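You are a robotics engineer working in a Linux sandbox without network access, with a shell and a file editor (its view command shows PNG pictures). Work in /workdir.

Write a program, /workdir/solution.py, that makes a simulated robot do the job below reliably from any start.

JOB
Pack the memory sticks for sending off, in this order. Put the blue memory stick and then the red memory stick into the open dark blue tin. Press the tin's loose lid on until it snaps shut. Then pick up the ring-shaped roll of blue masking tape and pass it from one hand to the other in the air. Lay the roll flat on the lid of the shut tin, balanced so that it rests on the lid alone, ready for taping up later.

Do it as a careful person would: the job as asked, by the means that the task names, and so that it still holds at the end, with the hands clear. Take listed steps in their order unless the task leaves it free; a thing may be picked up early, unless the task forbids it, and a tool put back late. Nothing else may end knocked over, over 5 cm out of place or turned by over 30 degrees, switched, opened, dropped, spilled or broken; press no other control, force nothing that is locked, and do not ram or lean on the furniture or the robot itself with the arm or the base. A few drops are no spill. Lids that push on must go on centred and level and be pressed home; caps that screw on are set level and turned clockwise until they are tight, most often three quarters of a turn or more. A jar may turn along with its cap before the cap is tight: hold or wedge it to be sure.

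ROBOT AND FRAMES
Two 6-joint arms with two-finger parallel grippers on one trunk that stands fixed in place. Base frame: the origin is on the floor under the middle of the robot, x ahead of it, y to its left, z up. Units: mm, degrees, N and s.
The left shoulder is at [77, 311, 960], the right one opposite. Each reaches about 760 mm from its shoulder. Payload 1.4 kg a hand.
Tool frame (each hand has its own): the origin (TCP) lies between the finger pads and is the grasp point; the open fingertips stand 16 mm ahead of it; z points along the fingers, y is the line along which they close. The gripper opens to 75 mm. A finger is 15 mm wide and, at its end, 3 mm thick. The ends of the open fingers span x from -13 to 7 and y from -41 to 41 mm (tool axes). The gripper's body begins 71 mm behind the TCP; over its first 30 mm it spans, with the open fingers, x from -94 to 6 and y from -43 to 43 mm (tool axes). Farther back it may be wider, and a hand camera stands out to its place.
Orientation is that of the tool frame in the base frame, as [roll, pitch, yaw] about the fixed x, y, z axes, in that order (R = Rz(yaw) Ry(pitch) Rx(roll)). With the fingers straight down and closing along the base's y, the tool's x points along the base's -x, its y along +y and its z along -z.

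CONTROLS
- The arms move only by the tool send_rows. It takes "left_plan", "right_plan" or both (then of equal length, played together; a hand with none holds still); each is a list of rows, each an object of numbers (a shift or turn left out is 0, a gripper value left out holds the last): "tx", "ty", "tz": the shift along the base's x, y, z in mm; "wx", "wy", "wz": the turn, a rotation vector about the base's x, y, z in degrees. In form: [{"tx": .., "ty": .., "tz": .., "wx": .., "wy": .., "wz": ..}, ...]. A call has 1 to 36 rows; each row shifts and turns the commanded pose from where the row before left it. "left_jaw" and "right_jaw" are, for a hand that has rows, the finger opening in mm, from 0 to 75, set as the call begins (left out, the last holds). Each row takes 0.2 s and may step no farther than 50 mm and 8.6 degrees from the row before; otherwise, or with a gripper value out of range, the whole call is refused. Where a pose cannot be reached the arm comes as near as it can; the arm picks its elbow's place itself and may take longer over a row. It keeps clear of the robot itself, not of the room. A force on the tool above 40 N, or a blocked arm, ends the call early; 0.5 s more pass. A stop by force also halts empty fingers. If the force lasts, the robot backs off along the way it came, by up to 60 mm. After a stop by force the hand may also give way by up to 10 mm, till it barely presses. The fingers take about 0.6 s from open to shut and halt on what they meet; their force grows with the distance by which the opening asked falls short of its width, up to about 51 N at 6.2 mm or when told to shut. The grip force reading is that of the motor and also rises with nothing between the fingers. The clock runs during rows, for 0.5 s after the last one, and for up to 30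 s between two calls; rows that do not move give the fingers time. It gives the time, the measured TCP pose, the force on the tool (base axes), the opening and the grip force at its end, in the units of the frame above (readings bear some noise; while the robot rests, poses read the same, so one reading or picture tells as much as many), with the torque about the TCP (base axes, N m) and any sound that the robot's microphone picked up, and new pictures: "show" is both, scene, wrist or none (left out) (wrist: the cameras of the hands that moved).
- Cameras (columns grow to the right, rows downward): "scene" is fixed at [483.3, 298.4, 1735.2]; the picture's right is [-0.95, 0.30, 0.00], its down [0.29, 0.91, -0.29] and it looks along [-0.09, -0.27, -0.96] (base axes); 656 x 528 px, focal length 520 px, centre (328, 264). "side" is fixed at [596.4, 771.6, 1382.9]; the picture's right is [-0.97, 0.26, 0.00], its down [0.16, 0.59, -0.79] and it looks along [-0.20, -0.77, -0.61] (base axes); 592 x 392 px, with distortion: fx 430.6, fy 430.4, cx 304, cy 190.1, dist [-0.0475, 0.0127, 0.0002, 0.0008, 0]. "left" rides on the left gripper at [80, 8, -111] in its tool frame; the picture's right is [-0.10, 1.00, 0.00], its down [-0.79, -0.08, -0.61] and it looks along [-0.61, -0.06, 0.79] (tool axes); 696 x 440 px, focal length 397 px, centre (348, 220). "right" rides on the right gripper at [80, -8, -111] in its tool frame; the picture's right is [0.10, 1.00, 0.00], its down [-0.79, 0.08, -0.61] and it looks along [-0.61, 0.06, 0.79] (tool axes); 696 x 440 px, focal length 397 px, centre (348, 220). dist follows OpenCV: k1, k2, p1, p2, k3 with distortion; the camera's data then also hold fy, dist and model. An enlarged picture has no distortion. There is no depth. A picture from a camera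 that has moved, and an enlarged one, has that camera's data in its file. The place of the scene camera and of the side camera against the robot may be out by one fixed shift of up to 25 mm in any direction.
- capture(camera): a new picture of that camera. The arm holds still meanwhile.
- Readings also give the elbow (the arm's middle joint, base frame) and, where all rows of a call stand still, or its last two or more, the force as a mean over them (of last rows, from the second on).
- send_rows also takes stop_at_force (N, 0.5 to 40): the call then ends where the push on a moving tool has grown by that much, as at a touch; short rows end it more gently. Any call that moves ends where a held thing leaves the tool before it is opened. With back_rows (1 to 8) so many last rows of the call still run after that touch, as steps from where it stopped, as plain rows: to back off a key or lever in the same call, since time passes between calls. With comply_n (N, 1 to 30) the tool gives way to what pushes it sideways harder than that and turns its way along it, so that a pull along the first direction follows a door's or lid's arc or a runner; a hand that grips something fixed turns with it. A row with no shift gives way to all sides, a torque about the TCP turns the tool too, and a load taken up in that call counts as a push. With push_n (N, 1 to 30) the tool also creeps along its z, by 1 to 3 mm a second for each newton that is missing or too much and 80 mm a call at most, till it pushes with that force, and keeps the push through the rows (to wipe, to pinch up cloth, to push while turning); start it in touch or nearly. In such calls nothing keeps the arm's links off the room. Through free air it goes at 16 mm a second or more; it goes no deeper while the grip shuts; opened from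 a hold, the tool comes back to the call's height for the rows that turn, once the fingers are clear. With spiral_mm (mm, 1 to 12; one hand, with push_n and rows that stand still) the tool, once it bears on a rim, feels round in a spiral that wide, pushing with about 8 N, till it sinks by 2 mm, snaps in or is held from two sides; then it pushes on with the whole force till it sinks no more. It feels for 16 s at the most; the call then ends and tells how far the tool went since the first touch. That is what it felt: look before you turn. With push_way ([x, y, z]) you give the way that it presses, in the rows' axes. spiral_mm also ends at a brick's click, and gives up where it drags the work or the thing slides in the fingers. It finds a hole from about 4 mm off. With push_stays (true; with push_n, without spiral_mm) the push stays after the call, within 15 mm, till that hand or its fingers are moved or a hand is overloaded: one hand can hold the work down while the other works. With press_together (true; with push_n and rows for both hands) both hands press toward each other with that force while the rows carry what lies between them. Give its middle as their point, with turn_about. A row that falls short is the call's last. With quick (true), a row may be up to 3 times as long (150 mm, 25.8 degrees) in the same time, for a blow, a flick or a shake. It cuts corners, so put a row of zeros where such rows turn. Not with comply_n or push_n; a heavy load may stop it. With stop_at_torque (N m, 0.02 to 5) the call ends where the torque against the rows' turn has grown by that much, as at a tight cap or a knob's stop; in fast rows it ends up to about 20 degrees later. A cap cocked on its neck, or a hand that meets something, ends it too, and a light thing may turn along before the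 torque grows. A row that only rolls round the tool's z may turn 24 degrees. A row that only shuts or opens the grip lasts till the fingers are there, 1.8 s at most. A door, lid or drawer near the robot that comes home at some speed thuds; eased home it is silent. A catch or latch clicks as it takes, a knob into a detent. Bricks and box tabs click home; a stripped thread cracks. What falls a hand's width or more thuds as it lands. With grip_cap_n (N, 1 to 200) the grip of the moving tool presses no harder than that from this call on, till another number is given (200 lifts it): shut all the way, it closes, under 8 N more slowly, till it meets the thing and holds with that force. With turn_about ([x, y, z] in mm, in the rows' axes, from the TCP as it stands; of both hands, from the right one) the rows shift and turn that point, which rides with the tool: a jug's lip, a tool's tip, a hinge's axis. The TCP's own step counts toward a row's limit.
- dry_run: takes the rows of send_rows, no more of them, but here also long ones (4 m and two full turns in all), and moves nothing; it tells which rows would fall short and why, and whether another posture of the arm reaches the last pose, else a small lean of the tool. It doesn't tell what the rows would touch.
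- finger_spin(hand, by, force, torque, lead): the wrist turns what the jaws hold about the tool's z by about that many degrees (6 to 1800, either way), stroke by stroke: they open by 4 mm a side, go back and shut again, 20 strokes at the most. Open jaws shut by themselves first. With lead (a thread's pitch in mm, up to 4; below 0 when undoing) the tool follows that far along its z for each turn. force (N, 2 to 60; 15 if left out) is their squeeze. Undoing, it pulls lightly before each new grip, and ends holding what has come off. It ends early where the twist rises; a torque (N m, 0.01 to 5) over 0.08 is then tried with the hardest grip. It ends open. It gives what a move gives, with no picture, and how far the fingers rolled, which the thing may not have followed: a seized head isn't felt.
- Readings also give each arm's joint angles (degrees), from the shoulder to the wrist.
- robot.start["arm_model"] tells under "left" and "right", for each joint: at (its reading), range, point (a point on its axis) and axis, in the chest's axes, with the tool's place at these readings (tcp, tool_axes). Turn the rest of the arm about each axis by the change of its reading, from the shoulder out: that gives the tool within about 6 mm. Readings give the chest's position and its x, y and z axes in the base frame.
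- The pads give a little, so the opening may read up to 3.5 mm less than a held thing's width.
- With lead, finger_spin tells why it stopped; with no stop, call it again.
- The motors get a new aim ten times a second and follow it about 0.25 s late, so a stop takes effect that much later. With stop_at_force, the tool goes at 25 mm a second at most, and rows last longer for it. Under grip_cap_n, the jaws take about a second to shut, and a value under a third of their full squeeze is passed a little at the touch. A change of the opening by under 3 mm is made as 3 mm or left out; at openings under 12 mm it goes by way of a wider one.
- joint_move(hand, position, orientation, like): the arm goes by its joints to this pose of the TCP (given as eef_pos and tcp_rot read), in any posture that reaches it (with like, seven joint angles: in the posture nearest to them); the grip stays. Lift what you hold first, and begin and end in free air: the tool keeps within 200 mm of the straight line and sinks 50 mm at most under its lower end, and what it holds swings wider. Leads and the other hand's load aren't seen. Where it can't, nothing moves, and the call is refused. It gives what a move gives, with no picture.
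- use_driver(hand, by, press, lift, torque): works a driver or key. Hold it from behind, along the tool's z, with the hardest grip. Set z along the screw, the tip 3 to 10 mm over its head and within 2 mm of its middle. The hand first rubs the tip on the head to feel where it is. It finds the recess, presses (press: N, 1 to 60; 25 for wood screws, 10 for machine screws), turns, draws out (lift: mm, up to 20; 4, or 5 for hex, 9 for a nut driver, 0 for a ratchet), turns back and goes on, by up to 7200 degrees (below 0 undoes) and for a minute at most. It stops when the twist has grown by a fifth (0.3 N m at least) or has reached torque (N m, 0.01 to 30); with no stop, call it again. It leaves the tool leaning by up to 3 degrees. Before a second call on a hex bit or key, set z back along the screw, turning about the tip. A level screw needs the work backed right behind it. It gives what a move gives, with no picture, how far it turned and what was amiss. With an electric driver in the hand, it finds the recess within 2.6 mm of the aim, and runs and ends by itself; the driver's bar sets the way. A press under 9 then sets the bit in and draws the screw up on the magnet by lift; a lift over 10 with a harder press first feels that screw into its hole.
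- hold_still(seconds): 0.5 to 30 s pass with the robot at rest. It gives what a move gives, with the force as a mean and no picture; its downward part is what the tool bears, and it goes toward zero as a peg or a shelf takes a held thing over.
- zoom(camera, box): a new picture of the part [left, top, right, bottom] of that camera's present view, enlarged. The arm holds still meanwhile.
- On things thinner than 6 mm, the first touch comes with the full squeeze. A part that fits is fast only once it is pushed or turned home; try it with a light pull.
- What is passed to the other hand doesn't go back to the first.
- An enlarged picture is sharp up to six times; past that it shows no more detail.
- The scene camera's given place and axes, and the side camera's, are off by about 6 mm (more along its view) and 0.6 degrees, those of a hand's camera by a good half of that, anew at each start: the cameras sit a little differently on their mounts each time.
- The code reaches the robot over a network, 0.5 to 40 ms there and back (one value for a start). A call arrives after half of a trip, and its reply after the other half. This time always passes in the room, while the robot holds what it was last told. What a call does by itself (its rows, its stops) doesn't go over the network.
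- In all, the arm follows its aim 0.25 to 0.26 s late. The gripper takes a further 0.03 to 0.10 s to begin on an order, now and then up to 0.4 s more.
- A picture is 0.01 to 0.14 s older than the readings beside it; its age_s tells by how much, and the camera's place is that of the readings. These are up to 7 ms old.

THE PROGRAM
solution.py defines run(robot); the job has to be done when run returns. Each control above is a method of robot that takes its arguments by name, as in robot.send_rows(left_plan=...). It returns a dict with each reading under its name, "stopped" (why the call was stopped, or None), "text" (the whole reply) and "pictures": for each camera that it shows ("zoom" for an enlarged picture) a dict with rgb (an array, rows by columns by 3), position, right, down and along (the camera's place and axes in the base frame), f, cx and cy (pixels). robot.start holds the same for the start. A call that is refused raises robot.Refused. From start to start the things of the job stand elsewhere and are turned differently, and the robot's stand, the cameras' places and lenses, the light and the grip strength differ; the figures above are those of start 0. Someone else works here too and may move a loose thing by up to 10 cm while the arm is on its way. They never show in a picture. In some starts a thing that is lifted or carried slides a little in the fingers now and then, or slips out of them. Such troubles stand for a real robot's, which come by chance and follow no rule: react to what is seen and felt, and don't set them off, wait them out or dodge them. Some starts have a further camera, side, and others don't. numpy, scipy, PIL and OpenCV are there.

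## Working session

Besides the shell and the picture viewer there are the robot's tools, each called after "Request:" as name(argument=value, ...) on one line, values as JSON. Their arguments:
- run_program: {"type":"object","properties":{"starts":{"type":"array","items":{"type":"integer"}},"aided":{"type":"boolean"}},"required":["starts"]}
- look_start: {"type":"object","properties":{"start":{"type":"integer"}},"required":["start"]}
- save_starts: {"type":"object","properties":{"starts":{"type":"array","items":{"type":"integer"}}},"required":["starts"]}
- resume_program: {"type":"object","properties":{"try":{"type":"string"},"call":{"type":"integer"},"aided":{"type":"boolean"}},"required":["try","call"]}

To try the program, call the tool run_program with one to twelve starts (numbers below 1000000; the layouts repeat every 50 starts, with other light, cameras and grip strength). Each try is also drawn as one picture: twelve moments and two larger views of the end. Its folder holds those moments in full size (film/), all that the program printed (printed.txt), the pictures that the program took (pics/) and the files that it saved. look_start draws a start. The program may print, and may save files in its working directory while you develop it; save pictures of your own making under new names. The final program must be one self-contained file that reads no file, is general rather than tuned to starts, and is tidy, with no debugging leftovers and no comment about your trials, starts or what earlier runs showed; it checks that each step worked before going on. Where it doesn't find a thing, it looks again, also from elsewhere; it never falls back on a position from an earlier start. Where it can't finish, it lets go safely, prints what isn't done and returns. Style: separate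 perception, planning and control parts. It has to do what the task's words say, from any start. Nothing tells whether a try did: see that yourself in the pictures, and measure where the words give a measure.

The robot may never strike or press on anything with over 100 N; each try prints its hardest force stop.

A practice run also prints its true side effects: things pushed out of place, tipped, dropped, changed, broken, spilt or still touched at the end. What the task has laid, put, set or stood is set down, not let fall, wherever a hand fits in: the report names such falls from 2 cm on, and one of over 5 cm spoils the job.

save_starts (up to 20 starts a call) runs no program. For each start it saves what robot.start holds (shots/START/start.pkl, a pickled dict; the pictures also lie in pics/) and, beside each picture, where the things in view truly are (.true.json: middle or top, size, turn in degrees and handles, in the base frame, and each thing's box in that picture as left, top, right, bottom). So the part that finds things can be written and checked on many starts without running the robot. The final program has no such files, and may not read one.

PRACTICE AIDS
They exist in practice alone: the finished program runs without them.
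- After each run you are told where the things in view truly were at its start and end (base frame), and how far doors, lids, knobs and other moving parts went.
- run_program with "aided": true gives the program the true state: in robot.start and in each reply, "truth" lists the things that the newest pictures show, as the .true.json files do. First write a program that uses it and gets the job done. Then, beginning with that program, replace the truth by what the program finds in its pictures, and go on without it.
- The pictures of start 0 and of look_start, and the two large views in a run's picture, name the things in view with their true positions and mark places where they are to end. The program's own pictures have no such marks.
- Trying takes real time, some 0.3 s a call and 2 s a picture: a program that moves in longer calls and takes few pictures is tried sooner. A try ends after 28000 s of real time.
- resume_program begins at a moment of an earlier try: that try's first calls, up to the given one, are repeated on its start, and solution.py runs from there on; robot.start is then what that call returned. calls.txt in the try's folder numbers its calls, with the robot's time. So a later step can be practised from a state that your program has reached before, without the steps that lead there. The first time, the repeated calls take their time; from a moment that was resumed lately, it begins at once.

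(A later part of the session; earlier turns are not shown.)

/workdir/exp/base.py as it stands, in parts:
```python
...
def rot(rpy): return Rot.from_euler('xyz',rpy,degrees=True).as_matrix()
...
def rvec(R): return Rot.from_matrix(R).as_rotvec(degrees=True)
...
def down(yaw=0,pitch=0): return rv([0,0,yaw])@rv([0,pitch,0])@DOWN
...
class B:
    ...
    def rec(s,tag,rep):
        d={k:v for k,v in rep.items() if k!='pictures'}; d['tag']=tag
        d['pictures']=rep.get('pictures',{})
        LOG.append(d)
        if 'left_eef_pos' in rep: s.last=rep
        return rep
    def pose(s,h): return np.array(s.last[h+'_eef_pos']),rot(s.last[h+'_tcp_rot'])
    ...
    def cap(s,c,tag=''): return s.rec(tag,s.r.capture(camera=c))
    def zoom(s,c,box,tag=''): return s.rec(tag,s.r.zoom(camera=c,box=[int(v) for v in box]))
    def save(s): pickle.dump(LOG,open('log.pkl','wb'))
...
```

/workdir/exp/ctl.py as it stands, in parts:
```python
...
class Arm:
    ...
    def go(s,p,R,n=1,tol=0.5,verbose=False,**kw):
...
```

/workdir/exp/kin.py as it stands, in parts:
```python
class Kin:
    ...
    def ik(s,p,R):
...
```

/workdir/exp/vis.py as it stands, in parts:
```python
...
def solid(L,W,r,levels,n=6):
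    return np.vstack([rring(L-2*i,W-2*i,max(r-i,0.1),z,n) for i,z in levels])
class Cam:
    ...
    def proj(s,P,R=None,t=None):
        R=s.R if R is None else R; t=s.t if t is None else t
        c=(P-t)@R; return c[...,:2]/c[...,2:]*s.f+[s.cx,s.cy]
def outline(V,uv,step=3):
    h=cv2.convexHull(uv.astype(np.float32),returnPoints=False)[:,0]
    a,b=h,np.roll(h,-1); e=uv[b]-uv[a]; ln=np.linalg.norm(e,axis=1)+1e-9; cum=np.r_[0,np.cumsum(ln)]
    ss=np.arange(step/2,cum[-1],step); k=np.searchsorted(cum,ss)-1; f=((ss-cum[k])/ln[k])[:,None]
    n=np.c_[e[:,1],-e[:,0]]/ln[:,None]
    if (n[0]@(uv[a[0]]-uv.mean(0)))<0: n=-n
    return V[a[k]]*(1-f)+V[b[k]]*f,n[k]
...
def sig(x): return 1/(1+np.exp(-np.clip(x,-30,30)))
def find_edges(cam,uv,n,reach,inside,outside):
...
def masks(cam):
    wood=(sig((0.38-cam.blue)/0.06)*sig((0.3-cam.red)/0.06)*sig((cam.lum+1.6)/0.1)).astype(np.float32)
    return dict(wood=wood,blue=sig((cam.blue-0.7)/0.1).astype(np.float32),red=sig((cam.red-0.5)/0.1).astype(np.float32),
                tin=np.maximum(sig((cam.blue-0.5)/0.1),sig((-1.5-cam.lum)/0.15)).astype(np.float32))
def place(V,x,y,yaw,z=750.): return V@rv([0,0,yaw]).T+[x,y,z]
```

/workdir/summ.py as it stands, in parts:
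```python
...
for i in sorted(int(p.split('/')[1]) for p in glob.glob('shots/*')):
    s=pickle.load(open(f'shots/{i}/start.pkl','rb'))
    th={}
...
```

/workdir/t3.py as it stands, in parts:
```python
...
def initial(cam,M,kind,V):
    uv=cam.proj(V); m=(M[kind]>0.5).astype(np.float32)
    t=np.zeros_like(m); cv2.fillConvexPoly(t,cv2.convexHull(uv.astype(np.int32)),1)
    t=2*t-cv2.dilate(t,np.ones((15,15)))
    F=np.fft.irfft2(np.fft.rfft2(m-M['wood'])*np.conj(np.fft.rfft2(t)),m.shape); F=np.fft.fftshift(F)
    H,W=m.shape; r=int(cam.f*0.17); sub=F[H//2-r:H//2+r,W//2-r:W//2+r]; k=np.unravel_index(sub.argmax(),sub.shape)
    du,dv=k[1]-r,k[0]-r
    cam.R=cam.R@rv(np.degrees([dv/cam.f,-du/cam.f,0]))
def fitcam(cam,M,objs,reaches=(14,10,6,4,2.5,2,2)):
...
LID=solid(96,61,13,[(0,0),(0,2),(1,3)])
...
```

View /workdir/pics/a.png

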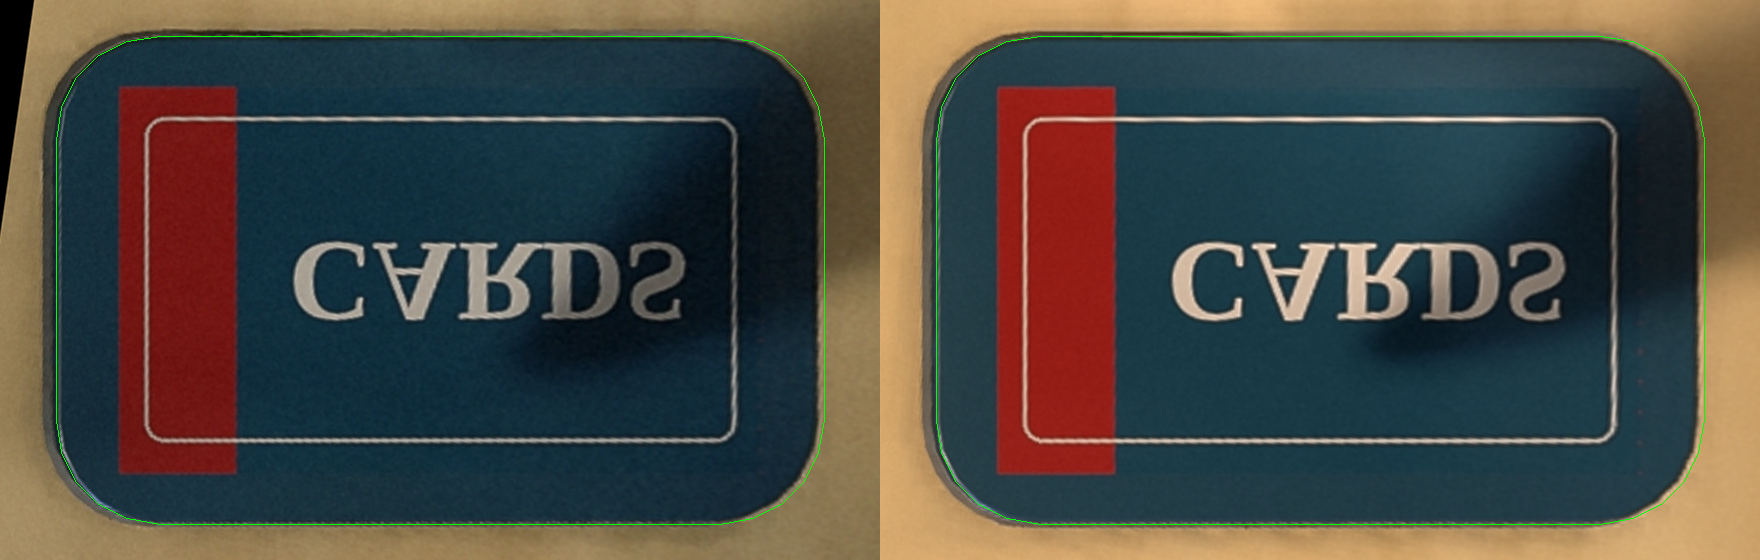

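```bash
cd /workdir; cat > t4.py <<'E'
exec(open('t3.py').read().split("if __name__")[0])
TIN=solid(94,59,12,[(2,0),(0.6,0.8),(0,2.5),(0,16),(0.6,17)])
a=np.radians(np.arange(0,360,5)); TAPE=np.vstack([np.c_[56*np.cos(a),56*np.sin(a),0*a+z] for z in (0,25)])
STICK=solid(18,44,1.5,[(1,0),(0,1),(0,7),(1,8)],3)+[0,6,0]
import sys
res={}
for run in ('004_start3','004_start0','004_start7'):
    L=pickle.load(open(f'runs/{run}/log.pkl','rb')); s=L[0]
    K={h:Kin(s['arm_model'][h],np.array(s['chest position'])) for h in ('left','right')}
    out=[]; print(run)
    for i,d in enumerate(L):
        if d['tag']!='look': continue
        h=list(d['pictures'])[0]; r=L[i-1]; p=np.array(r[h+'_eef_pos']); R=rot(r[h+'_tcp_rot'])
        cam=Cam(d['pictures'][h]); M=masks(cam); R0,t0=cam.R,cam.t
        objs=[]
        for t in d['truth']:
            c=t.get('centre'); n=t['name']
            if n=='tin lid': o=('blue',place(LID,*c[:2],t['yaw']))
            elif n=='tin': o=('tin',place(TIN,*c[:2],t['yaw']))
            elif n=='masking tape': o=('blue',place(TAPE,*c[:2],0))
            elif n=='memory stick': o=('blue' if c[1]>0 else 'red',place(STICK,*c[:2],t['yaw']))
            else: continue
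            if (o[1].mean(0)-t0)@R0[:,2]<50: continue
            u=cam.proj(o[1].mean(0))
            if 0<u[0]<696 and 0<u[1]<350: objs.append((np.linalg.norm(u-[348,150]),o))
        objs=[o for _,o in sorted(objs,key=lambda e:e[0])]
        initial(cam,M,*objs[0]); fitcam(cam,M,objs[:1],(14,10,6,4)); P,N,U,rr=fitcam(cam,M,objs,(10,6,4,2.5,2,2))
        dR=cam.R@R0.T; pt=cam.t+dR@(p-t0); q=K[h].ik(p,R); qt=K[h].ik(pt,dR@R)
        print(i,h[0],len(objs),len(rr),'%.2f'%np.median(abs(rr)),'q',np.round(q),'dq',np.round(qt-q,1) if qt is not None else None,'dp',np.round(pt-p,1),'dR',np.round(rvec(dR),1))
        im=cam.rgb.copy()
        for k,V in objs: cv2.polylines(im,[cv2.convexHull((cam.proj(V)*16-8).astype(np.int32))],True,(0,255,0),1,cv2.LINE_AA,4)
        out.append(im); res[run,i]=(h,p,R,cam.R,cam.t,R0,t0,len(objs))
    while len(out)%6: out.append(out[0]*0)
    cv2.imwrite(f'pics/{run}.png',cv2.resize(np.vstack([np.hstack(out[i:i+6]) for i in range(0,len(out),6)]),None,fx=.45,fy=.45,interpolation=cv2.INTER_AREA)[...,::-1])
pickle.dump(res,open('camfits.pkl','wb'))
E
python3 t4.py | head -62
```

```text
004_start3
2 r 3 411 0.27 q [19. 66. 40. 74. 90. 19.] dq [ 0.2 -4.3  8.3 -5.8 -0.2 -2.6] dp [-3.1 -1.  -1. ] dR [ 0.7 -1.6  2.7]
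8 r 3 400 0.33 q [22. 44. 81. 41. 96. 21.] dq [ 0.3 -2.8  5.7 -5.5 -0.  -2.9] dp [-4.3 -1.6 -2. ] dR [ 0.1 -2.4  3.1]
13 r 3 241 0.31 q [ 29.  20. 117.  16. 104.  25.] dq [ 0.2 -1.3  2.  -1.8  0.1 -2.3] dp [-3.5 -2.4  0.5] dR [-0.8 -0.9  2.2]
16 r 4 303 0.23 q [ 19.  44.  82.  40.  85. -20.] dq [ 0.1 -1.9  3.3 -2.9  0.1 -2.8] dp [-1.2 -2.3  0.5] dR [-0.2 -1.8  2.7]
18 r 3 325 0.21 q [ 23.  47.  75.  49. 102.  52.] dq [ 0.3 -2.   3.8 -3.2  0.2 -2.2] dp [-4.6 -0.9 -0.7] dR [-0.2 -1.   2.4]
20 r 2 247 0.09 q [16. 55. 61. 64. 90. 87.] dq [ 0.8 -1.4  2.4 -2.   0.4 -2. ] dp [-4.   4.3  0.8] dR [-0.1 -1.1  2.7]
22 r 2 248 0.19 q [ 24.  62.  50.  69.  90. -56.] dq [-0.6 -1.7  3.1 -2.5 -0.5 -3.1] dp [ 3.  -3.9 -0.3] dR [ 1.  -0.7  2.5]
24 r 3 351 0.30 q [ 26.  52.  63.  60. 103.  27.] dq [-0.1 -3.6  7.1 -5.8 -0.5 -3.5] dp [-4.  -4.  -2.2] dR [ 0.8 -1.3  3.3]
26 r 3 347 0.23 q [16. 42. 81. 44. 83. 16.] dq [ 0.2 -2.4  4.4 -3.9  0.1 -2.5] dp [-4.  -1.8 -1.3] dR [-0.  -2.2  2.6]
28 r 3 279 0.29 q [21. 52. 50. 78. 90. 21.] dq [-0.4 -4.8  8.9 -6.6 -0.7 -3.1] dp [-3.5 -4.6 -2.8] dR [ 1.5 -2.1  2.7]
30 r 3 415 0.32 q [19. 66. 39. 75. 90. 20.] dq [ 0.2 -4.5  8.7 -5.9 -0.3 -2.6] dp [-3.6 -1.  -1. ] dR [ 0.8 -1.5  2.8]
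32 r 2 261 0.14 q [10. 63. 50. 67. 90. 10.] dq [-0.1 -3.1  6.  -4.4 -0.4 -2.9] dp [-3.  -1.9 -1.3] dR [ 0.7 -1.4  2.8]
35 r 2 198 0.18 q [ 13.  29. 114.   8.  96.  12.] dq [-0.1 -1.7  3.3 -3.2 -0.  -2.8] dp [-4.9 -3.6  0.5] dR [-1.  -1.5  2.3]
38 r 1 77 0.04 q [ 14.  48.  75.  56. 105.  83.] dq [ 0.4 -3.8  6.  -4.8 -1.5 -3.3] dp [-8.5  5.5  3.7] dR [ 1.7 -1.4  3.7]
43 r 3 272 0.28 q [31. 45. 73. 47. 90.  1.] dq [-0.1 -4.4  8.8 -7.4  0.1 -3.1] dp [-4.9 -6.5 -3.5] dR [ 0.7 -3.   2.9]
46 r 4 358 0.30 q [ 35.  42.  79.  42. 101.  34.] dq [ 0.5 -1.8  3.9 -3.4  0.7 -2.2] dp [-4.2 -1.8 -2.3] dR [-0.5 -1.5  2.4]
48 r 2 131 0.21 q [ 27.  49.  65.  55.  80. -42.] dq [-0.3 -2.3  3.  -1.7  0.3 -3.2] dp [ 0.6 -5.6  4.7] dR [-0.2 -1.7  2.7]
51 r 5 335 0.16 q [ 31.  23. 111.  16.  91.   1.] dq [ 0.1 -1.3  2.6 -2.6  0.2 -2.7] dp [-1.7 -3.5 -0.4] dR [-0.7 -1.9  2.3]
54 r 3 273 0.25 q [31. 45. 73. 48. 90.  1.] dq [ 0.2 -4.6  8.9 -7.7 -0.  -3.1] dp [-5.  -3.7 -2.5] dR [ 1.  -3.3  3.2]
59 l 2 232 0.10 q [ -5.  16. 110.  44.  89.  -5.] dq [-0.5 -0.4 -0.8  1.6 -1.3  1.7] dp [-1.7 -2.6  5.4] dR [-1.7  0.3  2. ]
62 l 2 210 0.11 q [ -7.  -4. 143.  11.  87.  -6.] dq [-0.5 -1.2 -0.3  2.  -1.5  1.6] dp [-3.7 -3.7  4.4] dR [-2.2  0.4  1.2]
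65 l 4 207 0.10 q [-13.  17. 110.  44.  78. -52.] dq [-0.3 -0.5 -1.   2.  -1.   2.2] dp [-2.9 -3.1  6.7] dR [-1.5  0.7  2.2]
67 l 2 243 0.15 q [  2.  14. 115.  40. 100.  41.] dq [-0.6 -0.6 -0.5  1.2 -1.2  2. ] dp [-0.1 -1.4  5.1] dR [-1.5 -0.2  2.3]
69 l 2 243 0.09 q [-4. 44. 68. 78. 91. -4.] dq [-0.3  0.5 -2.6  1.8 -1.1  2.3] dp [ 4.  -2.8  6.7] dR [-0.6 -0.3  2.8]
73 l 1 82 0.09 q [19. 50. 74. 47. 93. 19.] dq [-0.4 -2.6  3.3 -1.7 -0.5  1.9] dp [-3.6  1.7  6.6] dR [-1.2 -0.8  2.2]
76 l 4 165 0.22 q [ 17.  27. 109.  20.  84. -12.] dq [-0.1 -2.8  3.1 -1.1  0.1  1.9] dp [-8.9  2.3  5.2] dR [-0.8 -0.4  1.9]
78 l 2 112 0.21 q [ 17.  44.  76.  54.  82. -52.] dq [ 0.6 -4.7  5.1 -2.3  2.8  4. ] dp [-10.2   4.8  13.1] dR [ 1.8 -2.   3.6]
80 l 3 164 0.18 q [36. 41. 77. 43. 89. -3.] dq [ 1.  -3.7  4.6 -0.8  2.1  5. ] dp [-15.2   4.1   6.9] dR [ 0.3 -0.1  4.5]
82 l 3 166 0.22 q [ 31.  47.  66.  52.  78. -37.] dq [-1.   0.4 -3.   4.7 -0.9  1. ] dp [-2.8  7.9  9.4] dR [0.2 2.5 1.7]
84 l 3 210 0.34 q [ 42.  33.  96.  23. 101.  20.] dq [ 0.3 -2.2  3.1 -0.6  0.6  2.5] dp [-9.3  5.7  1.7] dR [-0.6  0.3  2.2]
004_start0
5 r 2 263 0.21 q [14. 60. 52. 68. 90. 14.] dq [ 0.1  1.3 -1.9  2.2  1.7  1.4] dp [-2.3 -3.7 -1.6] dR [-2.1  1.1 -1.2]
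11 r 2 191 0.13 q [16. 40. 88. 37. 94. 15.] dq [-0.4  1.1 -1.4  2.2  0.5  0.4] dp [-2.3 -5.2 -2.6] dR [-0.9  1.7 -0.9]
16 r 3 169 0.25 q [ 21.  16. 123.  13. 100.  18.] dq [-1.3  1.5  0.  -0.4 -0.4 -0.6] dp [ 0.5 -8.1 -8.9] dR [-0.3  1.2 -0.6]
19 r 4 316 0.20 q [ 13.  41.  86.  39.  83. -26.] dq [-0.4  1.5 -2.3  3.2  0.3  0.3] dp [-2.7 -4.4 -1.5] dR [-0.8  2.3 -0.7]
21 r 2 227 0.12 q [ 18.  43.  83.  44. 101.  46.] dq [-0.4  1.6 -2.9  3.9  0.4  0.6] dp [-2.  -5.  -0.2] dR [-1.1  2.3 -1.1]
23 r 2 244 0.16 q [11. 52. 67. 61. 90. 80.] dq [ 0.5  4.4 -7.9  7.   1.6  1.5] dp [ 1.7 -0.5 -1.5] dR [-2.3  3.1 -1. ]
25 r 1 129 0.10 q [ 19.  56.  61.  64.  90. -62.] dq [-1.3  3.5 -6.2  5.4 -0.9 -0.5] dp [ 1.6 -7.8 -1.5] dR [ 0.   2.9 -0.8]
27 r 2 181 0.16 q [ 21.  46.  74.  54. 103.  21.] dq [-0.7  0.1  0.9 -0.2  0.1 -0.3] dp [-2.1 -7.3 -4.3] dR [-0.4  0.7 -0.4]
29 r 3 235 0.27 q [10. 39. 86. 43. 82. 10.] dq [ 0.   0.9 -0.5  1.1  0.9  1.1] dp [-3.1 -2.3 -4.5] dR [-1.   1.5 -1.2]
31 r 3 209 0.15 q [15. 46. 61. 73. 90. 15.] dq [-1.4  3.9 -6.5  5.5 -0.7 -1.1] dp [ 2.9 -8.7  1. ] dR [-0.   2.9 -0.3]
33 r 2 196 0.18 q [14. 59. 52. 68. 90. 14.] dq [ 0.1 -0.9  2.3 -1.2  1.   0.9] dp [-3.1 -2.5 -2.4] dR [-1.  -0.1 -0.8]
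35 r 2 220 0.13 q [ 4. 60. 56. 65. 90.  4.] dq [-0.1  3.2 -6.4  5.5  0.3  0.6] dp [-0.1 -1.   2.5] dR [-0.5  2.3 -0.6]
38 r 2 64 0.30 q [  6.  27. 117.   6.  93.   5.] dq [  0.5  -0.7  20.  -31.4   1.4   2.7] dp [-21.1  -0.6 -30.5] dR [  1.7 -12.2  -2.5]
41 r 1 44 0.05 q [  8.  45.  80.  52. 105.  77.] dq [-0.1  0.3 -1.   2.2 -0.4 -0.4] dp [-4.6 -0.   1.9] dR [0.1 1.6 0.4]
46 r 3 119 0.14 q [37. 41. 79. 45. 92.  7.] dq [ 1.4 -2.6  2.8  2.2  4.4  2.9] dp [-15.2 -11.2   6.8] dR [-4.2 -0.6 -2.4]
49 r 4 341 0.32 q [ 42.  40.  83.  42. 103.  40.] dq [-0.8  1.3 -1.4  2.6  0.7  0.1] dp [  0.9 -10.6  -4.6] dR [-2.1  1.5 -1.1]
51 r 3 215 0.15 q [ 33.  45.  73.  50.  81. -36.] dq [-1.2  2.4 -4.9  6.3  0.4 -0.7] dp [  1.  -12.6   2.1] dR [-2.5  2.9 -0.6]
54 r 4 184 0.23 q [ 39.  21. 114.  15.  94.   8.] dq [-1.8  0.2  1.3 -0.  -0.9 -1.6] dp [ -0.  -14.6  -8.1] dR [-1.   1.3  0. ]
57 r 3 119 0.14 q [37. 41. 79. 45. 92.  7.] dq [ 1.6 -2.6  2.7  2.4  4.6  3.1] dp [-16.2 -10.5   7.3] dR [-4.3 -0.6 -2.5]
62 l 2 240 0.09 q [ 3. 43. 68. 58. 90.  3.] dq [ 0.9 -3.2  5.7 -6.3  1.7 -2.4] dp [ 3.2 -0.4 -0.9] dR [ 1.9 -3.8 -2.8]
65 l 2 206 0.10 q [  4.  21. 113.  15.  92.   3.] dq [ 1.1 -1.9  2.5 -4.2  2.1 -2.3] dp [ 4.4 -0.7  6.4] dR [ 2.8 -3.6 -2. ]
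68 l 4 233 0.12 q [ -3.  41.  74.  55.  80. -42.] dq [ 1.6 -4.1  7.  -7.5  2.5  1.9] dp [ 1.7 -6.7  1.2] dR [ 2.2 -4.3  0.7]
70 l 1 184 0.06 q [  8.  42.  71.  56. 101.  47.] dq [ 0.9 -2.3  4.  -4.6  2.  -1.1] dp [ 2.3 -0.7  0.6] dR [ 1.8 -3.  -1.5]
74 l 2 184 0.28 q [24. 54. 65. 51. 94. 24.] dq [  2.5 -12.6  25.7 -27.    5.3  -2.1] dp [-4.4 -2.5 -3.5] dR [ -0.8 -14.7  -3. ]
77 l 4 170 0.09 q [ 23.  31. 104.  21.  87.  -6.] dq [ 2.1 -2.   2.9 -4.5  2.8 -1.3] dp [ 1.7 -8.   5.8] dR [ 1.3 -4.6 -1.9]
79 l 2 123 0.16 q [ 23.  48.  69.  56.  83. -47.] dq [ 4.7 -3.9  5.3 -5.2  8.6  2.3] dp [ -3.8 -13.4  10.5] dR [ 5.8 -6.7 -1.1]
81 l 4 219 0.21 q [36. 31. 94. 35. 88. -4.] dq [ 1.6 -0.7  1.  -3.3  1.8 -1.7] dp [  4.1 -10.4   2.9] dR [ 0.  -3.8 -2.6]
83 l 3 189 0.26 q [ 30.  35.  86.  43.  77. -38.] dq [ 1.9 -2.5  3.  -4.   2.1 -1.7] dp [ 0.6 -9.2  6.7] dR [ 0.2 -4.6 -2.8]
85 l 4 220 0.22 q [ 43.  23. 112.  17. 101.  20.] dq [ 3.1 -1.5  3.5 -6.2  4.2 -1.2] dp [ -2.3 -10.8   2.8] dR [ 0.3 -5.8 -2. ]
004_start7Exception ignored on flushing sys.stdout:
BrokenPipeError: [Errno 32] Broken pipe
```

View /workdir/pics/004_start3.png

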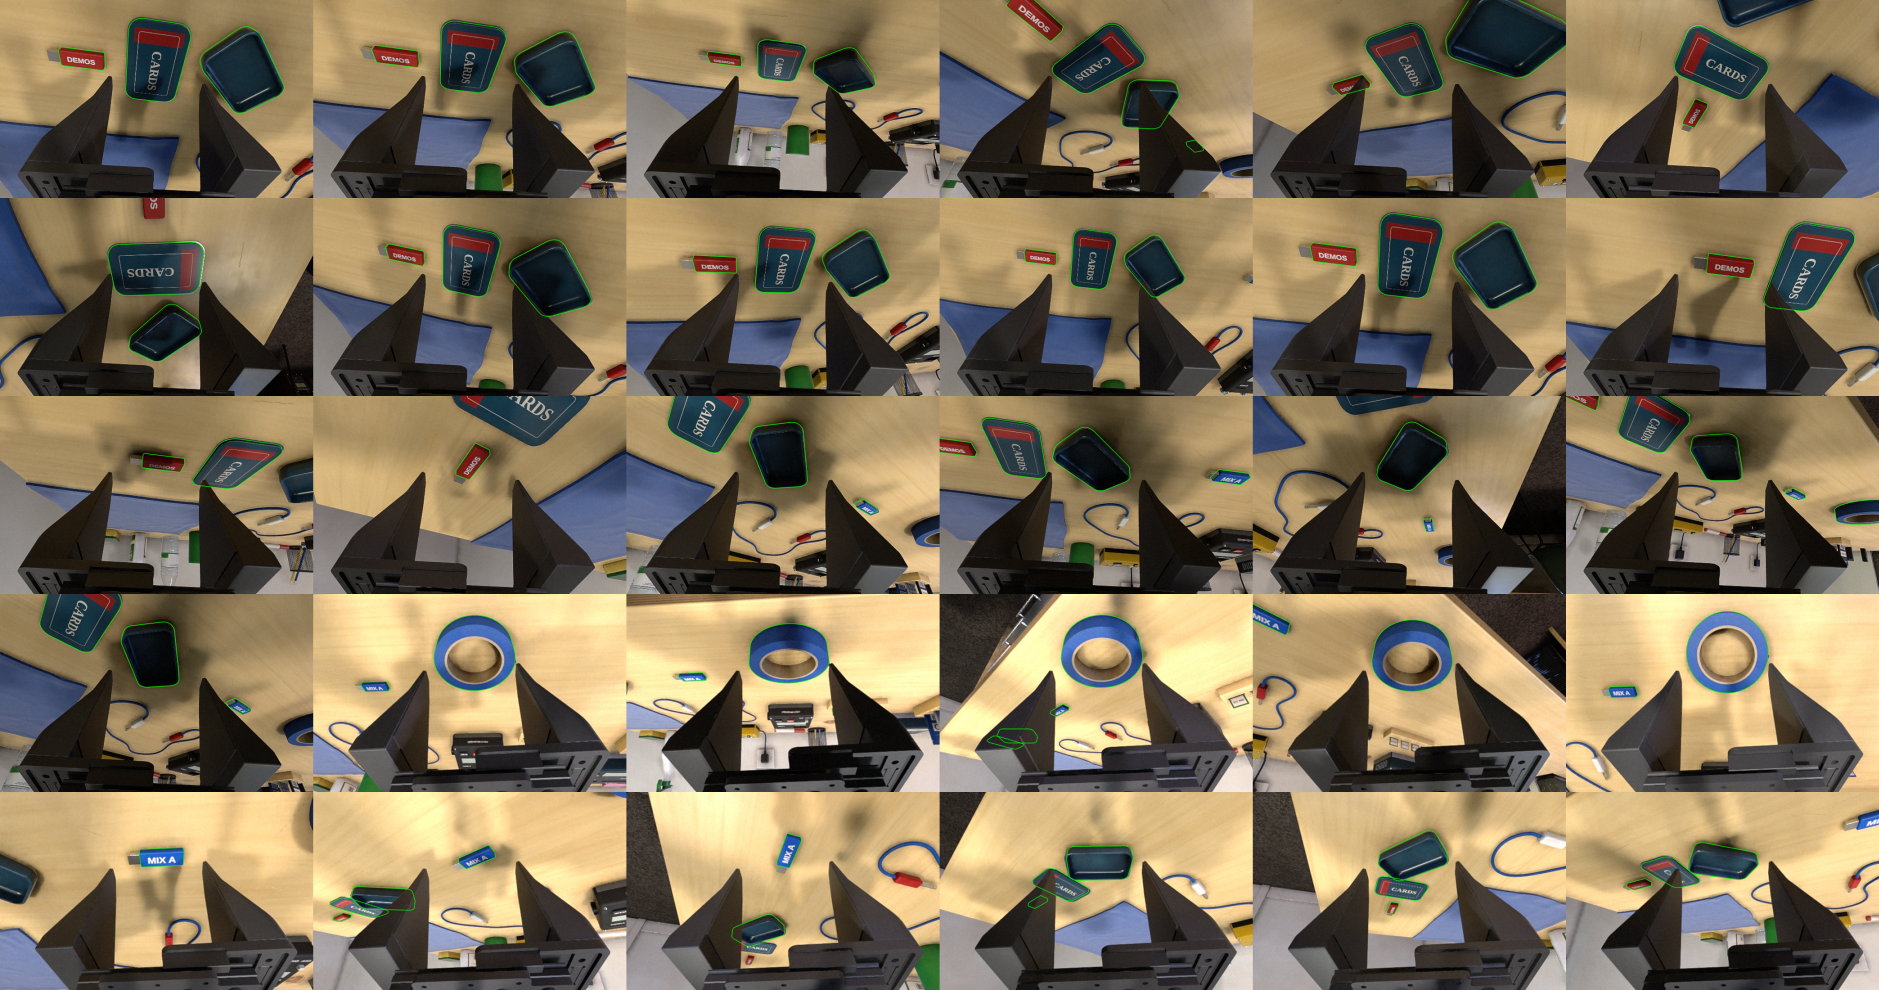

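```bash
cd /workdir; python3 - <<'E'
import re
s=open('t3.py').read()
body=s.split("from scipy.optimize import least_squares")[1].split("if __name__")[0]
open('exp/vis2.py','w').write("from scipy.optimize import least_squares"+body+'''
TIN=solid(94,59,12,[(2,0),(0.6,0.8),(0,2.5),(0,16),(0.6,17)])
a=np.radians(np.arange(0,360,5)); TAPE=np.vstack([np.c_[56*np.cos(a),56*np.sin(a),0*a+z] for z in (0,25)])
STICK=solid(18,44,1.5,[(1,0),(0,1),(0,7),(1,8)],3)+[0,6,0]
def things(tr):
    T={}
    for t in tr:
        n=t['name']
        if n=='memory stick': n='blue' if t['centre'][1]>0 else 'red'
        T[n]=t
    return T
''')
E
cat > exp/e3.py <<'E'
import sys
def run(robot):
    sys.stdout=open('out.txt','w')
    b=B(robot); b.rec('start',robot.start)
    T=things(robot.start['truth'])
    R=Arm(b,'right'); Lf=Arm(b,'left')
    def show(rep): print(rep['clock'],rep['right_eef_pos'],rep['right_tcp_rot'],rep['right_contact_force'],rep['right_moment'],rep['right_opening'],rep['stopped'],[l for l in rep['text'].split('\n') if not l.startswith(('left_','right_','chest','clock','right joints'))])
    try:
        # side views of the right gripper
        R.go([450,-60,860],down(0,-10),right_jaw=0)
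        Lf.go([450,60,900],down(-90,-35)); 
        rep=b.cap('left','side'); u=proj(rep['pictures']['left'],[455,-60,870]); b.zoom('left',[u[0]-80,u[1]-50,u[0]+80,u[1]+50],'side')
        R.go([450,-60,860],down(80,0),right_jaw=20)
        rep=b.cap('left','side'); u=proj(rep['pictures']['left'],[455,-60,870]); b.zoom('left',[u[0]-80,u[1]-50,u[0]+80,u[1]+50],'side')
        Lf.go([400,200,950],down(-20,-10))
        lid=np.array(T['tin lid']['centre'])
        for pitch in (0,15,30):
            Rm=down(0,-pitch)
            R.go(lid+[-65,0,60],Rm,right_jaw=75); b.cap('right','pre')
            R.go(lid+[-65,0,32],Rm); b.cap('right','pre')
            rep=b.rec('touch',robot.send_rows(right_plan=[{'tz':-2.}]*20,stop_at_force=5)); show(rep); b.cap('right','touch')
            rep=b.rec('hold',robot.hold_still(seconds=0.5)); show(rep)
            for k in range(4):
                rep=b.rec('push',robot.send_rows(right_plan=[{'tz':-4.}])); show(rep)
            b.cap('right','touch')
            for k in range(8):
                rep=b.rec('push',robot.send_rows(right_plan=[{'tz':4.}])); show(rep)
            rep=b.rec('up',robot.send_rows(right_plan=[{'tz':10.}]*3)); show(rep)
            R.cp,R.cR=b.pose('right'); R.cp=R.cp+[0,0,5]
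    finally: b.save(); sys.stdout.flush()
E
cat exp/base.py exp/kin.py exp/ctl.py exp/vis.py exp/vis2.py exp/e3.py > solution.py
```

```text
(no output)
```

Request:
run_program(starts=[2], aided=true)

```text
start 2: the program ran to its end; ended at 62 s after 71 calls; force stops 0; side effects: none; picture: runs/005_start2/film.png
truly, at the start (base frame, mm): memory stick middle [500.0, 98.0, 754.0], turned 0.0 degrees; tin middle [505.0, -59.0, 758.0], turned 42.0 degrees; memory stick middle [510.0, -262.0, 754.0], turned 0.0 degrees; masking tape middle [447.0, 235.0, 762.0], turned -131.0 degrees; tin lid middle [510.0, -180.0, 751.0], turned 0.0 degrees; patch lead plug middle [685.0, 0.0, 756.0], turned -112.0 degrees; memory card middle [670.0, 433.0, 772.0], turned -90.0 degrees; memory card middle [670.0, 399.0, 772.0], turned -90.0 degrees; card rack middle [670.0, 450.0, 759.0], turned -90.0 degrees
truly, at the end (base frame, mm): memory stick middle [500.0, 98.0, 754.0], turned 0.0 degrees; tin middle [505.0, -59.0, 758.0], turned 42.0 degrees; memory stick middle [510.0, -262.0, 754.0], turned 0.0 degrees; masking tape middle [447.0, 235.0, 762.0], turned -131.0 degrees; tin lid middle [510.0, -180.0, 751.0], turned 0.0 degrees; patch lead plug middle [685.0, 0.0, 756.0], turned -112.0 degrees; field recorder stop key middle [700.0, 246.0, 790.0], slid to -0.0 (shut 0.0, open 2.0); patch lead plug middle [685.0, 110.0, 756.0], turned 112.0 degrees; field recorder record key middle [700.0, 278.0, 790.0], slid to -0.0 (shut 0.0, open 2.0); microfibre cloth middle [786.0, -284.0, 753.0], its own corners [[616.0, -450.0, 753.0], [940.0, -452.0, 753.0], [948.0, -129.0, 754.0], [625.0, -127.0, 753.0]], 100% lying open; recorder power switch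 middle [702.0, 322.0, 792.0], slid to 0.0 (shut 0.0, open 8.0); recorder level wheel middle [720.0, 216.0, 771.0], turned to 135.0 degrees (shut 0.0, open 270.0); patch lead middle [724.0, 57.0, 753.0]; memory card middle [670.0, 399.0, 772.0], turned -90.0 degrees; memory card middle [670.0, 433.0, 772.0], turned -90.0 degrees; field recorder middle [768.0, 280.0, 769.0], turned -90.0 degrees
truly, parts that move: recorder level wheel turns from 0 (shut) to 270 (open) degrees: 135 at the start, 135 to 135 on the way, 135 at the end; top pedestal drawer slides from 0 (shut) to 455 (open) mm: 0 at the start, 0 to 0 on the way, 0 at the end; field recorder stop key slides from 0 (shut) to 2 (open) mm: -0 at the start, -0 to -0 on the way, -0 at the end; field recorder record key slides from 0 (shut) to 2 (open) mm: -0 at the start, -0 to -0 on the way, -0 at the end; recorder power switch slides from 0 (shut) to 8 (open) mm: 0 at the start, 0 to 0 on the way, 0 at the end
```

```bash
cd /workdir; cat runs/005_start2/out.txt | cut -c1-260 | awk 'NR<=16 || NR>30'; python3 - <<'E'
import pickle,cv2,numpy as np
L=pickle.load(open('runs/005_start2/log.pkl','rb'))
ims=[d['pictures']['zoom']['rgb'] for d in L if d['tag']=='side' and 'zoom' in d['pictures']]
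t=[d['pictures']['right']['rgb'] for d in L if d['tag']=='touch' and d['pictures']]
g=lambda m:(255*(m/255.)**0.6).astype(np.uint8)
cv2.imwrite('pics/a.png',np.vstack([np.hstack([g(m) for m in ims]),np.hstack([t[0],t[4]])])[...,::-1])
print([(d['pictures']['zoom']['f']) for d in L if 'zoom' in d['pictures']])
E
```

```text
STOP None ['right hand out of reach, approached as far as the arm can: row 9 (row 9: the arm would meet the other arm; short by 0.0 mm and 8.0 degrees)']
18.6 [441.5, -179.4, 773.5] [179.8, -0.8, -179.4] [-1.3, -0.4, 0.2] [-0.04, -0.01, 0.01] 74.6 stopped in row 3 (right hand): the force on the tool changed by as much as was asked; the commanded pose now lies on the row's line, as far along as the tool got ["st
19.7 [441.6, -179.4, 773.6] [179.8, -0.8, -179.4] [-1.6, -0.4, -0.4] [-0.01, -0.01, 0.06] 74.6 None []
20.4 [443.0, -178.9, 772.8] [179.7, -0.5, -179.4] [-1.1, -1.7, 1.0] [-0.02, 0.02, 0.01] 74.6 None []
21.2 [445.2, -178.7, 771.8] [179.6, 0.0, -179.4] [0.2, 0.0, 1.6] [-0.04, 0.09, -0.02] 74.6 None []
21.9 [445.3, -178.5, 767.8] [179.6, -0.1, -179.4] [-0.3, -0.3, 1.7] [0.01, 0.01, 0.0] 74.6 None []
22.7 [446.2, -178.4, 765.5] [179.6, 0.1, -179.4] [-0.2, 0.1, 3.2] [0.06, -0.01, -0.02] 74.6 None []
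23.5 [445.8, -178.6, 765.8] [179.6, 0.1, -179.4] [-0.6, -0.4, 1.2] [0.0, 0.01, -0.04] 74.6 None []
24.2 [444.2, -178.8, 766.2] [179.7, -0.3, -179.4] [-2.5, 0.2, 0.3] [0.02, -0.01, -0.01] 74.6 None []
25.0 [441.8, -179.2, 766.9] [179.8, -0.8, -179.4] [2.1, 1.4, -1.4] [0.01, -0.02, -0.01] 74.6 None []
25.7 [439.9, -180.0, 767.6] [179.9, -1.3, -179.4] [3.4, 1.0, -2.6] [0.01, -0.02, -0.01] 74.6 None []
26.5 [438.0, -181.0, 769.8] [-179.9, -1.7, -179.5] [-1.2, 0.6, -3.0] [-0.01, -0.07, 0.0] 74.6 None []
27.2 [438.6, -180.5, 774.4] [-179.9, -1.7, -179.4] [-0.8, 0.3, -2.9] [0.05, -0.03, 0.01] 74.6 None []
28.0 [439.2, -180.5, 778.8] [180.0, -1.6, -179.4] [2.1, 1.8, -1.9] [0.0, -0.01, -0.02] 74.6 None []
28.7 [437.7, -181.0, 783.1] [-179.9, -1.7, -179.4] [0.0, -0.4, -2.2] [0.0, -0.01, 0.0] 74.6 None []
29.9 [439.5, -180.7, 811.9] [-179.9, -1.7, -179.4] [0.0, 1.0, -2.0] [0.0, -0.06, -0.02] 74.6 None []
46.3 [439.5, -180.4, 807.2] [-179.9, 14.3, -179.8] [-0.1, -0.7, -2.1] [0.05, -0.03, 0.03] 74.6 None []
50.7 [446.9, -179.4, 771.7] [179.9, 30.7, 179.9] [0.2, 0.1, 0.3] [0.03, 0.03, 0.02] 74.6 stopped in row 8 (right hand): the force on the tool changed by as much as was asked; the commanded pose now lies on the row's line, as far along as the tool got ["stopped
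51.8 [446.9, -179.4, 771.7] [179.9, 30.7, 179.9] [-0.8, 0.1, 0.9] [0.01, -0.01, -0.03] 74.6 None []
52.6 [449.0, -178.6, 771.1] [179.7, 31.1, 179.8] [0.6, -0.1, 2.7] [-0.05, 0.11, 0.01] 74.6 None []
53.3 [449.3, -178.8, 770.7] [179.6, 31.2, 179.8] [-1.4, 0.3, 4.2] [0.04, 0.1, 0.03] 74.4 None []
54.1 [449.3, -178.4, 770.3] [179.6, 31.2, 179.8] [-3.1, -0.7, 7.3] [0.17, 0.11, 0.03] 74.4 None []
54.8 [449.5, -178.7, 769.8] [179.6, 31.2, 179.9] [-5.2, -1.9, 10.8] [0.26, 0.19, 0.13] 74.4 None []
55.6 [449.5, -178.5, 770.2] [179.6, 31.2, 179.9] [-4.3, -2.2, 8.9] [0.29, 0.04, 0.12] 74.4 None []
56.4 [449.4, -178.2, 770.7] [179.6, 31.2, 180.0] [-1.2, -0.1, 3.6] [0.26, -0.02, 0.09] 74.4 None []
57.1 [449.2, -178.5, 771.0] [179.6, 31.2, 179.9] [0.5, 1.1, 1.8] [0.14, -0.06, 0.1] 74.4 None []
57.9 [449.2, -178.7, 771.2] [179.6, 31.1, 179.9] [-1.5, 0.1, 0.3] [0.06, -0.07, 0.01] 74.6 None []
58.6 [449.1, -179.2, 771.8] [179.6, 31.0, 179.9] [1.5, 0.9, -2.6] [0.0, -0.05, 0.01] 74.6 None []
59.3 [444.9, -180.1, 772.9] [180.0, 30.1, -179.8] [1.2, 0.3, -4.3] [0.06, -0.06, 0.07] 74.6 None []
60.1 [444.0, -180.8, 776.4] [-179.9, 29.9, -179.8] [-0.2, -0.2, -2.1] [0.07, -0.04, 0.0] 74.6 None []
60.8 [443.8, -180.6, 779.6] [-179.8, 29.7, -179.7] [0.5, -0.2, -3.0] [0.06, -0.04, 0.03] 74.6 None []
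62.0 [442.9, -180.2, 810.4] [-179.8, 29.8, -179.7] [0.0, -0.6, -4.4] [0.05, -0.06, 0.08] 74.6 None []
[1728.9, 1728.9]
```

View /workdir/pics/a.png

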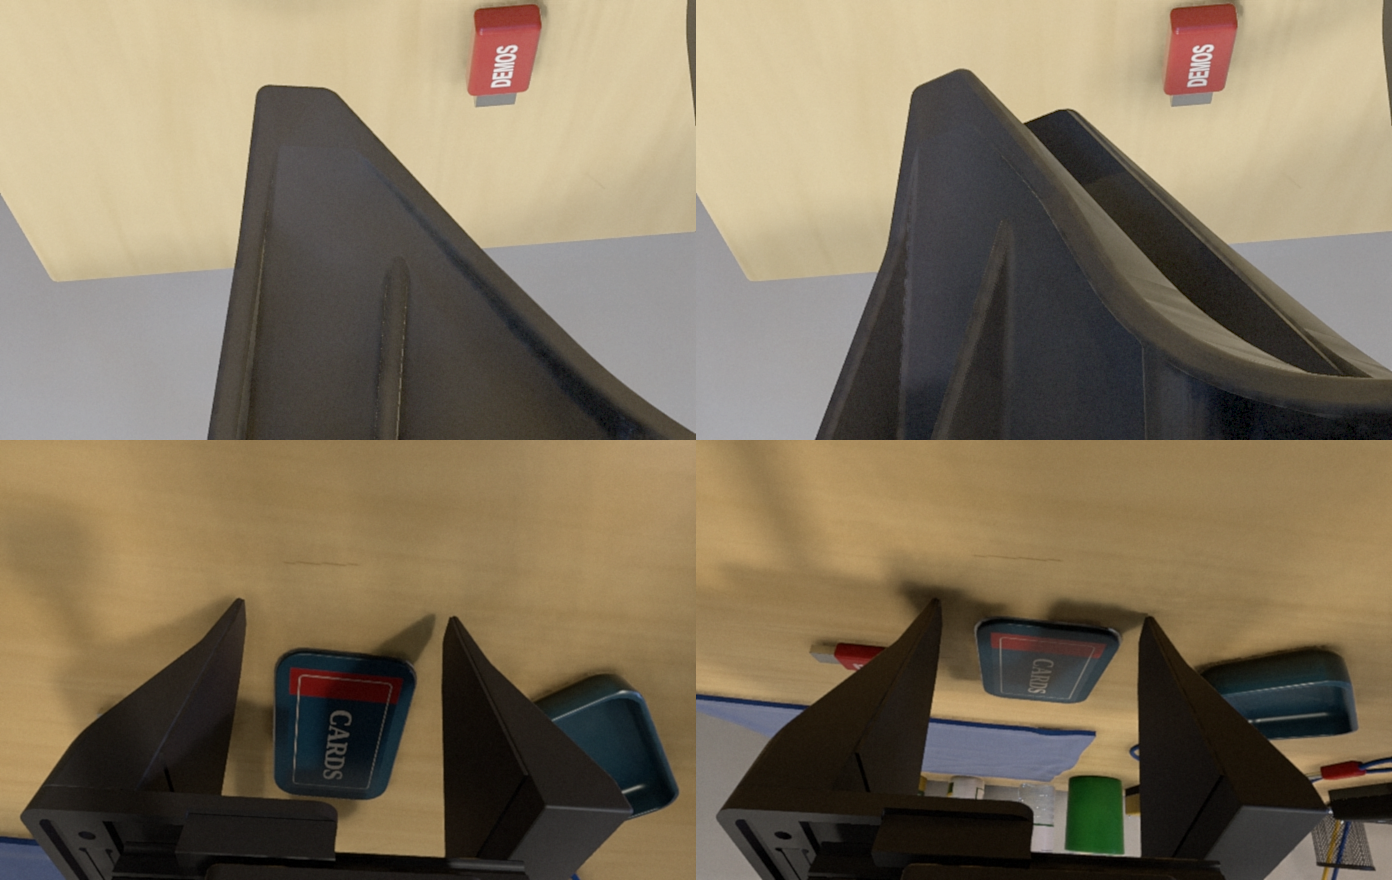

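```bash
cd /workdir
cat > t5.py <<'E'
exec(open('exp/base.py').read()); exec(open('exp/vis.py').read()); exec(open('exp/vis2.py').read())
import glob
def finger(p,s,g):
    xf,xb,sl,t0,t1,fs,zb,gap=p
    v=[]
    for x,z,t in ((xf-0.8,16,t0),(xf,15,t0),(xb,zb,t0),(xf+fs*21,-5,t0+t1*21),(xb-sl*21,-5,t0+t1*21)):
        v+=[(x,s*(g/2+gap),z),(x,s*(g/2+gap+t),z)]
    return np.array(v)
P0=np.array([6,-5,1.1,2.6,0.12,0,16,0])
data=[]
for i in range(30):
    s=pickle.load(open(f'shots/{i}/start.pkl','rb'))
    for h in ('left','right'):
        cam=Cam(s['pictures'][h]); p=np.array(s[h+'_eef_pos']);R=rot(s[h+'_tcp_rot'])
        cam.R=R.T@cam.R; cam.t=R.T@(cam.t-p); data.append([i,h,cam,s[h+'_opening']])
nom={h:(Rot.from_matrix([d[2].R for d in data if d[1]==h]).mean().as_matrix(),np.mean([d[2].t for d in data if d[1]==h],0)) for h in ('left','right')}
print(nom, [np.std([d[2].t for d in data if d[1]==h],0) for h in nom])
obs=[]
def edges(cam,M,p,g,reach):
    P=[];N=[];U=[];S=[]
    for s in (-1,1):
        V=finger(p,s,g); uv=cam.proj(V); q,n=outline(V,uv,1.5); k=(q[:,2]>-2)
        q,n=q[k],n[k]; uv=cam.proj(q); o,ok=find_edges(cam,uv,n,reach,M['dark'],M['wood'])
        P.append(q[ok]);N.append(n[ok]);U.append((uv+o[:,None]*n)[ok]);S.append(np.full(ok.sum(),s))
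    return np.vstack(P),np.vstack(N),np.vstack(U),np.concatenate(S)
def support(cam,p,g,N,U,S,t):
    r=np.zeros(len(N))
    for s in (-1,1):
        uv=cam.proj(finger(p,s,g),None,t); k=S==s
        r[k]=(N[k]@uv.T).max(1)-(N[k]*U[k]).sum(1)
    return r
p=P0.copy()
for d in data:
    cam=d[2]; cam.R,cam.t=nom[d[1]][0],nom[d[1]][1].copy(); M=masks(cam); M['dark']=sig((-0.7-cam.lum)/0.1).astype(np.float32); d.append(M)
def hullres(cam,p,g,U,S,t):
    r=np.zeros(len(U))
    for s in (-1,1):
        uv=cam.proj(finger(p,s,g),None,t); h=uv[cv2.convexHull(uv.astype(np.float32),returnPoints=False)[:,0]]
        e=np.roll(h,-1,0)-h; n=np.c_[e[:,1],-e[:,0]]/np.linalg.norm(e,axis=1)[:,None]
        if n[0]@(h[0]-h.mean(0))<0: n=-n
        k=S==s; r[k]=((U[k]@n.T)-(n*h).sum(1)).max(1)
    return r
for rnd,reaches in enumerate(((20,12,6,3),(3,),(2,),(2,))):
    obs=[]
    for i,h,cam,g,M in data:
        for reach in reaches:
            P,N,U,S=edges(cam,M,p,g,reach)
            if len(P)<20: break
            cam.t=least_squares(lambda t:np.r_[hullres(cam,p,g,U,S,t),(t-nom[h][1])/6],cam.t,loss='cauchy',f_scale=max(.4,reach/6)).x
        if min((S==1).sum(),(S==-1).sum())>45: obs.append((i,h,cam,g,U,S))
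    n=len(obs)
    def res(x):
        return np.concatenate([hullres(c,x[:8],g,U,S,x[8+3*k:11+3*k]) for k,(i,h,c,g,U,S) in enumerate(obs)]+[(x[8+3*k:11+3*k]-nom[o[1]][1])/6 for k,o in enumerate(obs)]+[(x[:8]-P0)/[3,3,.3,1,.1,.1,1,.01]])
    sol=least_squares(res,np.r_[p,np.concatenate([o[2].t for o in obs])],loss='soft_l1',f_scale=0.4,max_nfev=12); p=sol.x[:8]
    for k,o in enumerate(obs): o[2].t=sol.x[8+3*k:11+3*k]
    print(n,p.round(3).tolist(),np.median(abs(sol.fun)))
for h in nom:
    D=np.array([o[2].t-nom[h][1] for o in obs if o[1]==h]); print(h,len(D),D.mean(0),D.std(0),abs(D).max(0))
out=[]
for i,h,cam,g,U,S in obs[:6]:
    row=[]
    for s in (-1,1):
        uv=cam.proj(finger(p,s,g)); c=uv[0].astype(int)+[-30,-8]
        im=cv2.resize(cam.rgb[c[1]:c[1]+70,c[0]:c[0]+60],None,fx=5,fy=5,interpolation=cv2.INTER_CUBIC)
        cv2.polylines(im,[cv2.convexHull(((uv-c)*5).astype(np.int32))],True,(0,255,0)); row.append(im)
    out.append(np.vstack(row))
cv2.imwrite('pics/a.png',np.hstack(out)[...,::-1])
E
time python3 t5.py
```

```text
{'left': (array([[-0.1 , -0.79, -0.61],
       [ 1.  , -0.08, -0.06],
       [ 0.  , -0.61,  0.79]]), array([  80.48,    7.88, -109.91])), 'right': (array([[ 0.1 , -0.79, -0.61],
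       [ 1.  ,  0.08,  0.06],
       [ 0.  , -0.61,  0.79]]), array([  80.46,   -7.73, -111.45]))} [array([0.56, 0.51, 0.4 ]), array([0.45, 0.35, 0.18])]
49 [5.605, -6.128, 0.836, 2.492, 0.174, -0.005, 15.84, -0.017] 0.16761362947769953
46 [6.663, -4.918, 0.872, 2.437, 0.184, -0.016, 16.045, 0.0] 0.14876693113825468
46 [6.64, -4.985, 0.863, 2.464, 0.181, -0.013, 15.98, 0.0] 0.1454910308191586
46 [6.648, -4.947, 0.866, 2.45, 0.182, -0.014, 16.006, 0.0] 0.1442219824569122
left 23 [-0.5  -0.41  0.56] [2.74 1.46 3.13] [6.34 2.71 7.38]
right 23 [ 0.49 -0.1   1.77] [2.57 2.51 4.05] [5.6  5.95 9.93]
real	0m28.703s
user	0m33.609s
sys	0m0.912s
```

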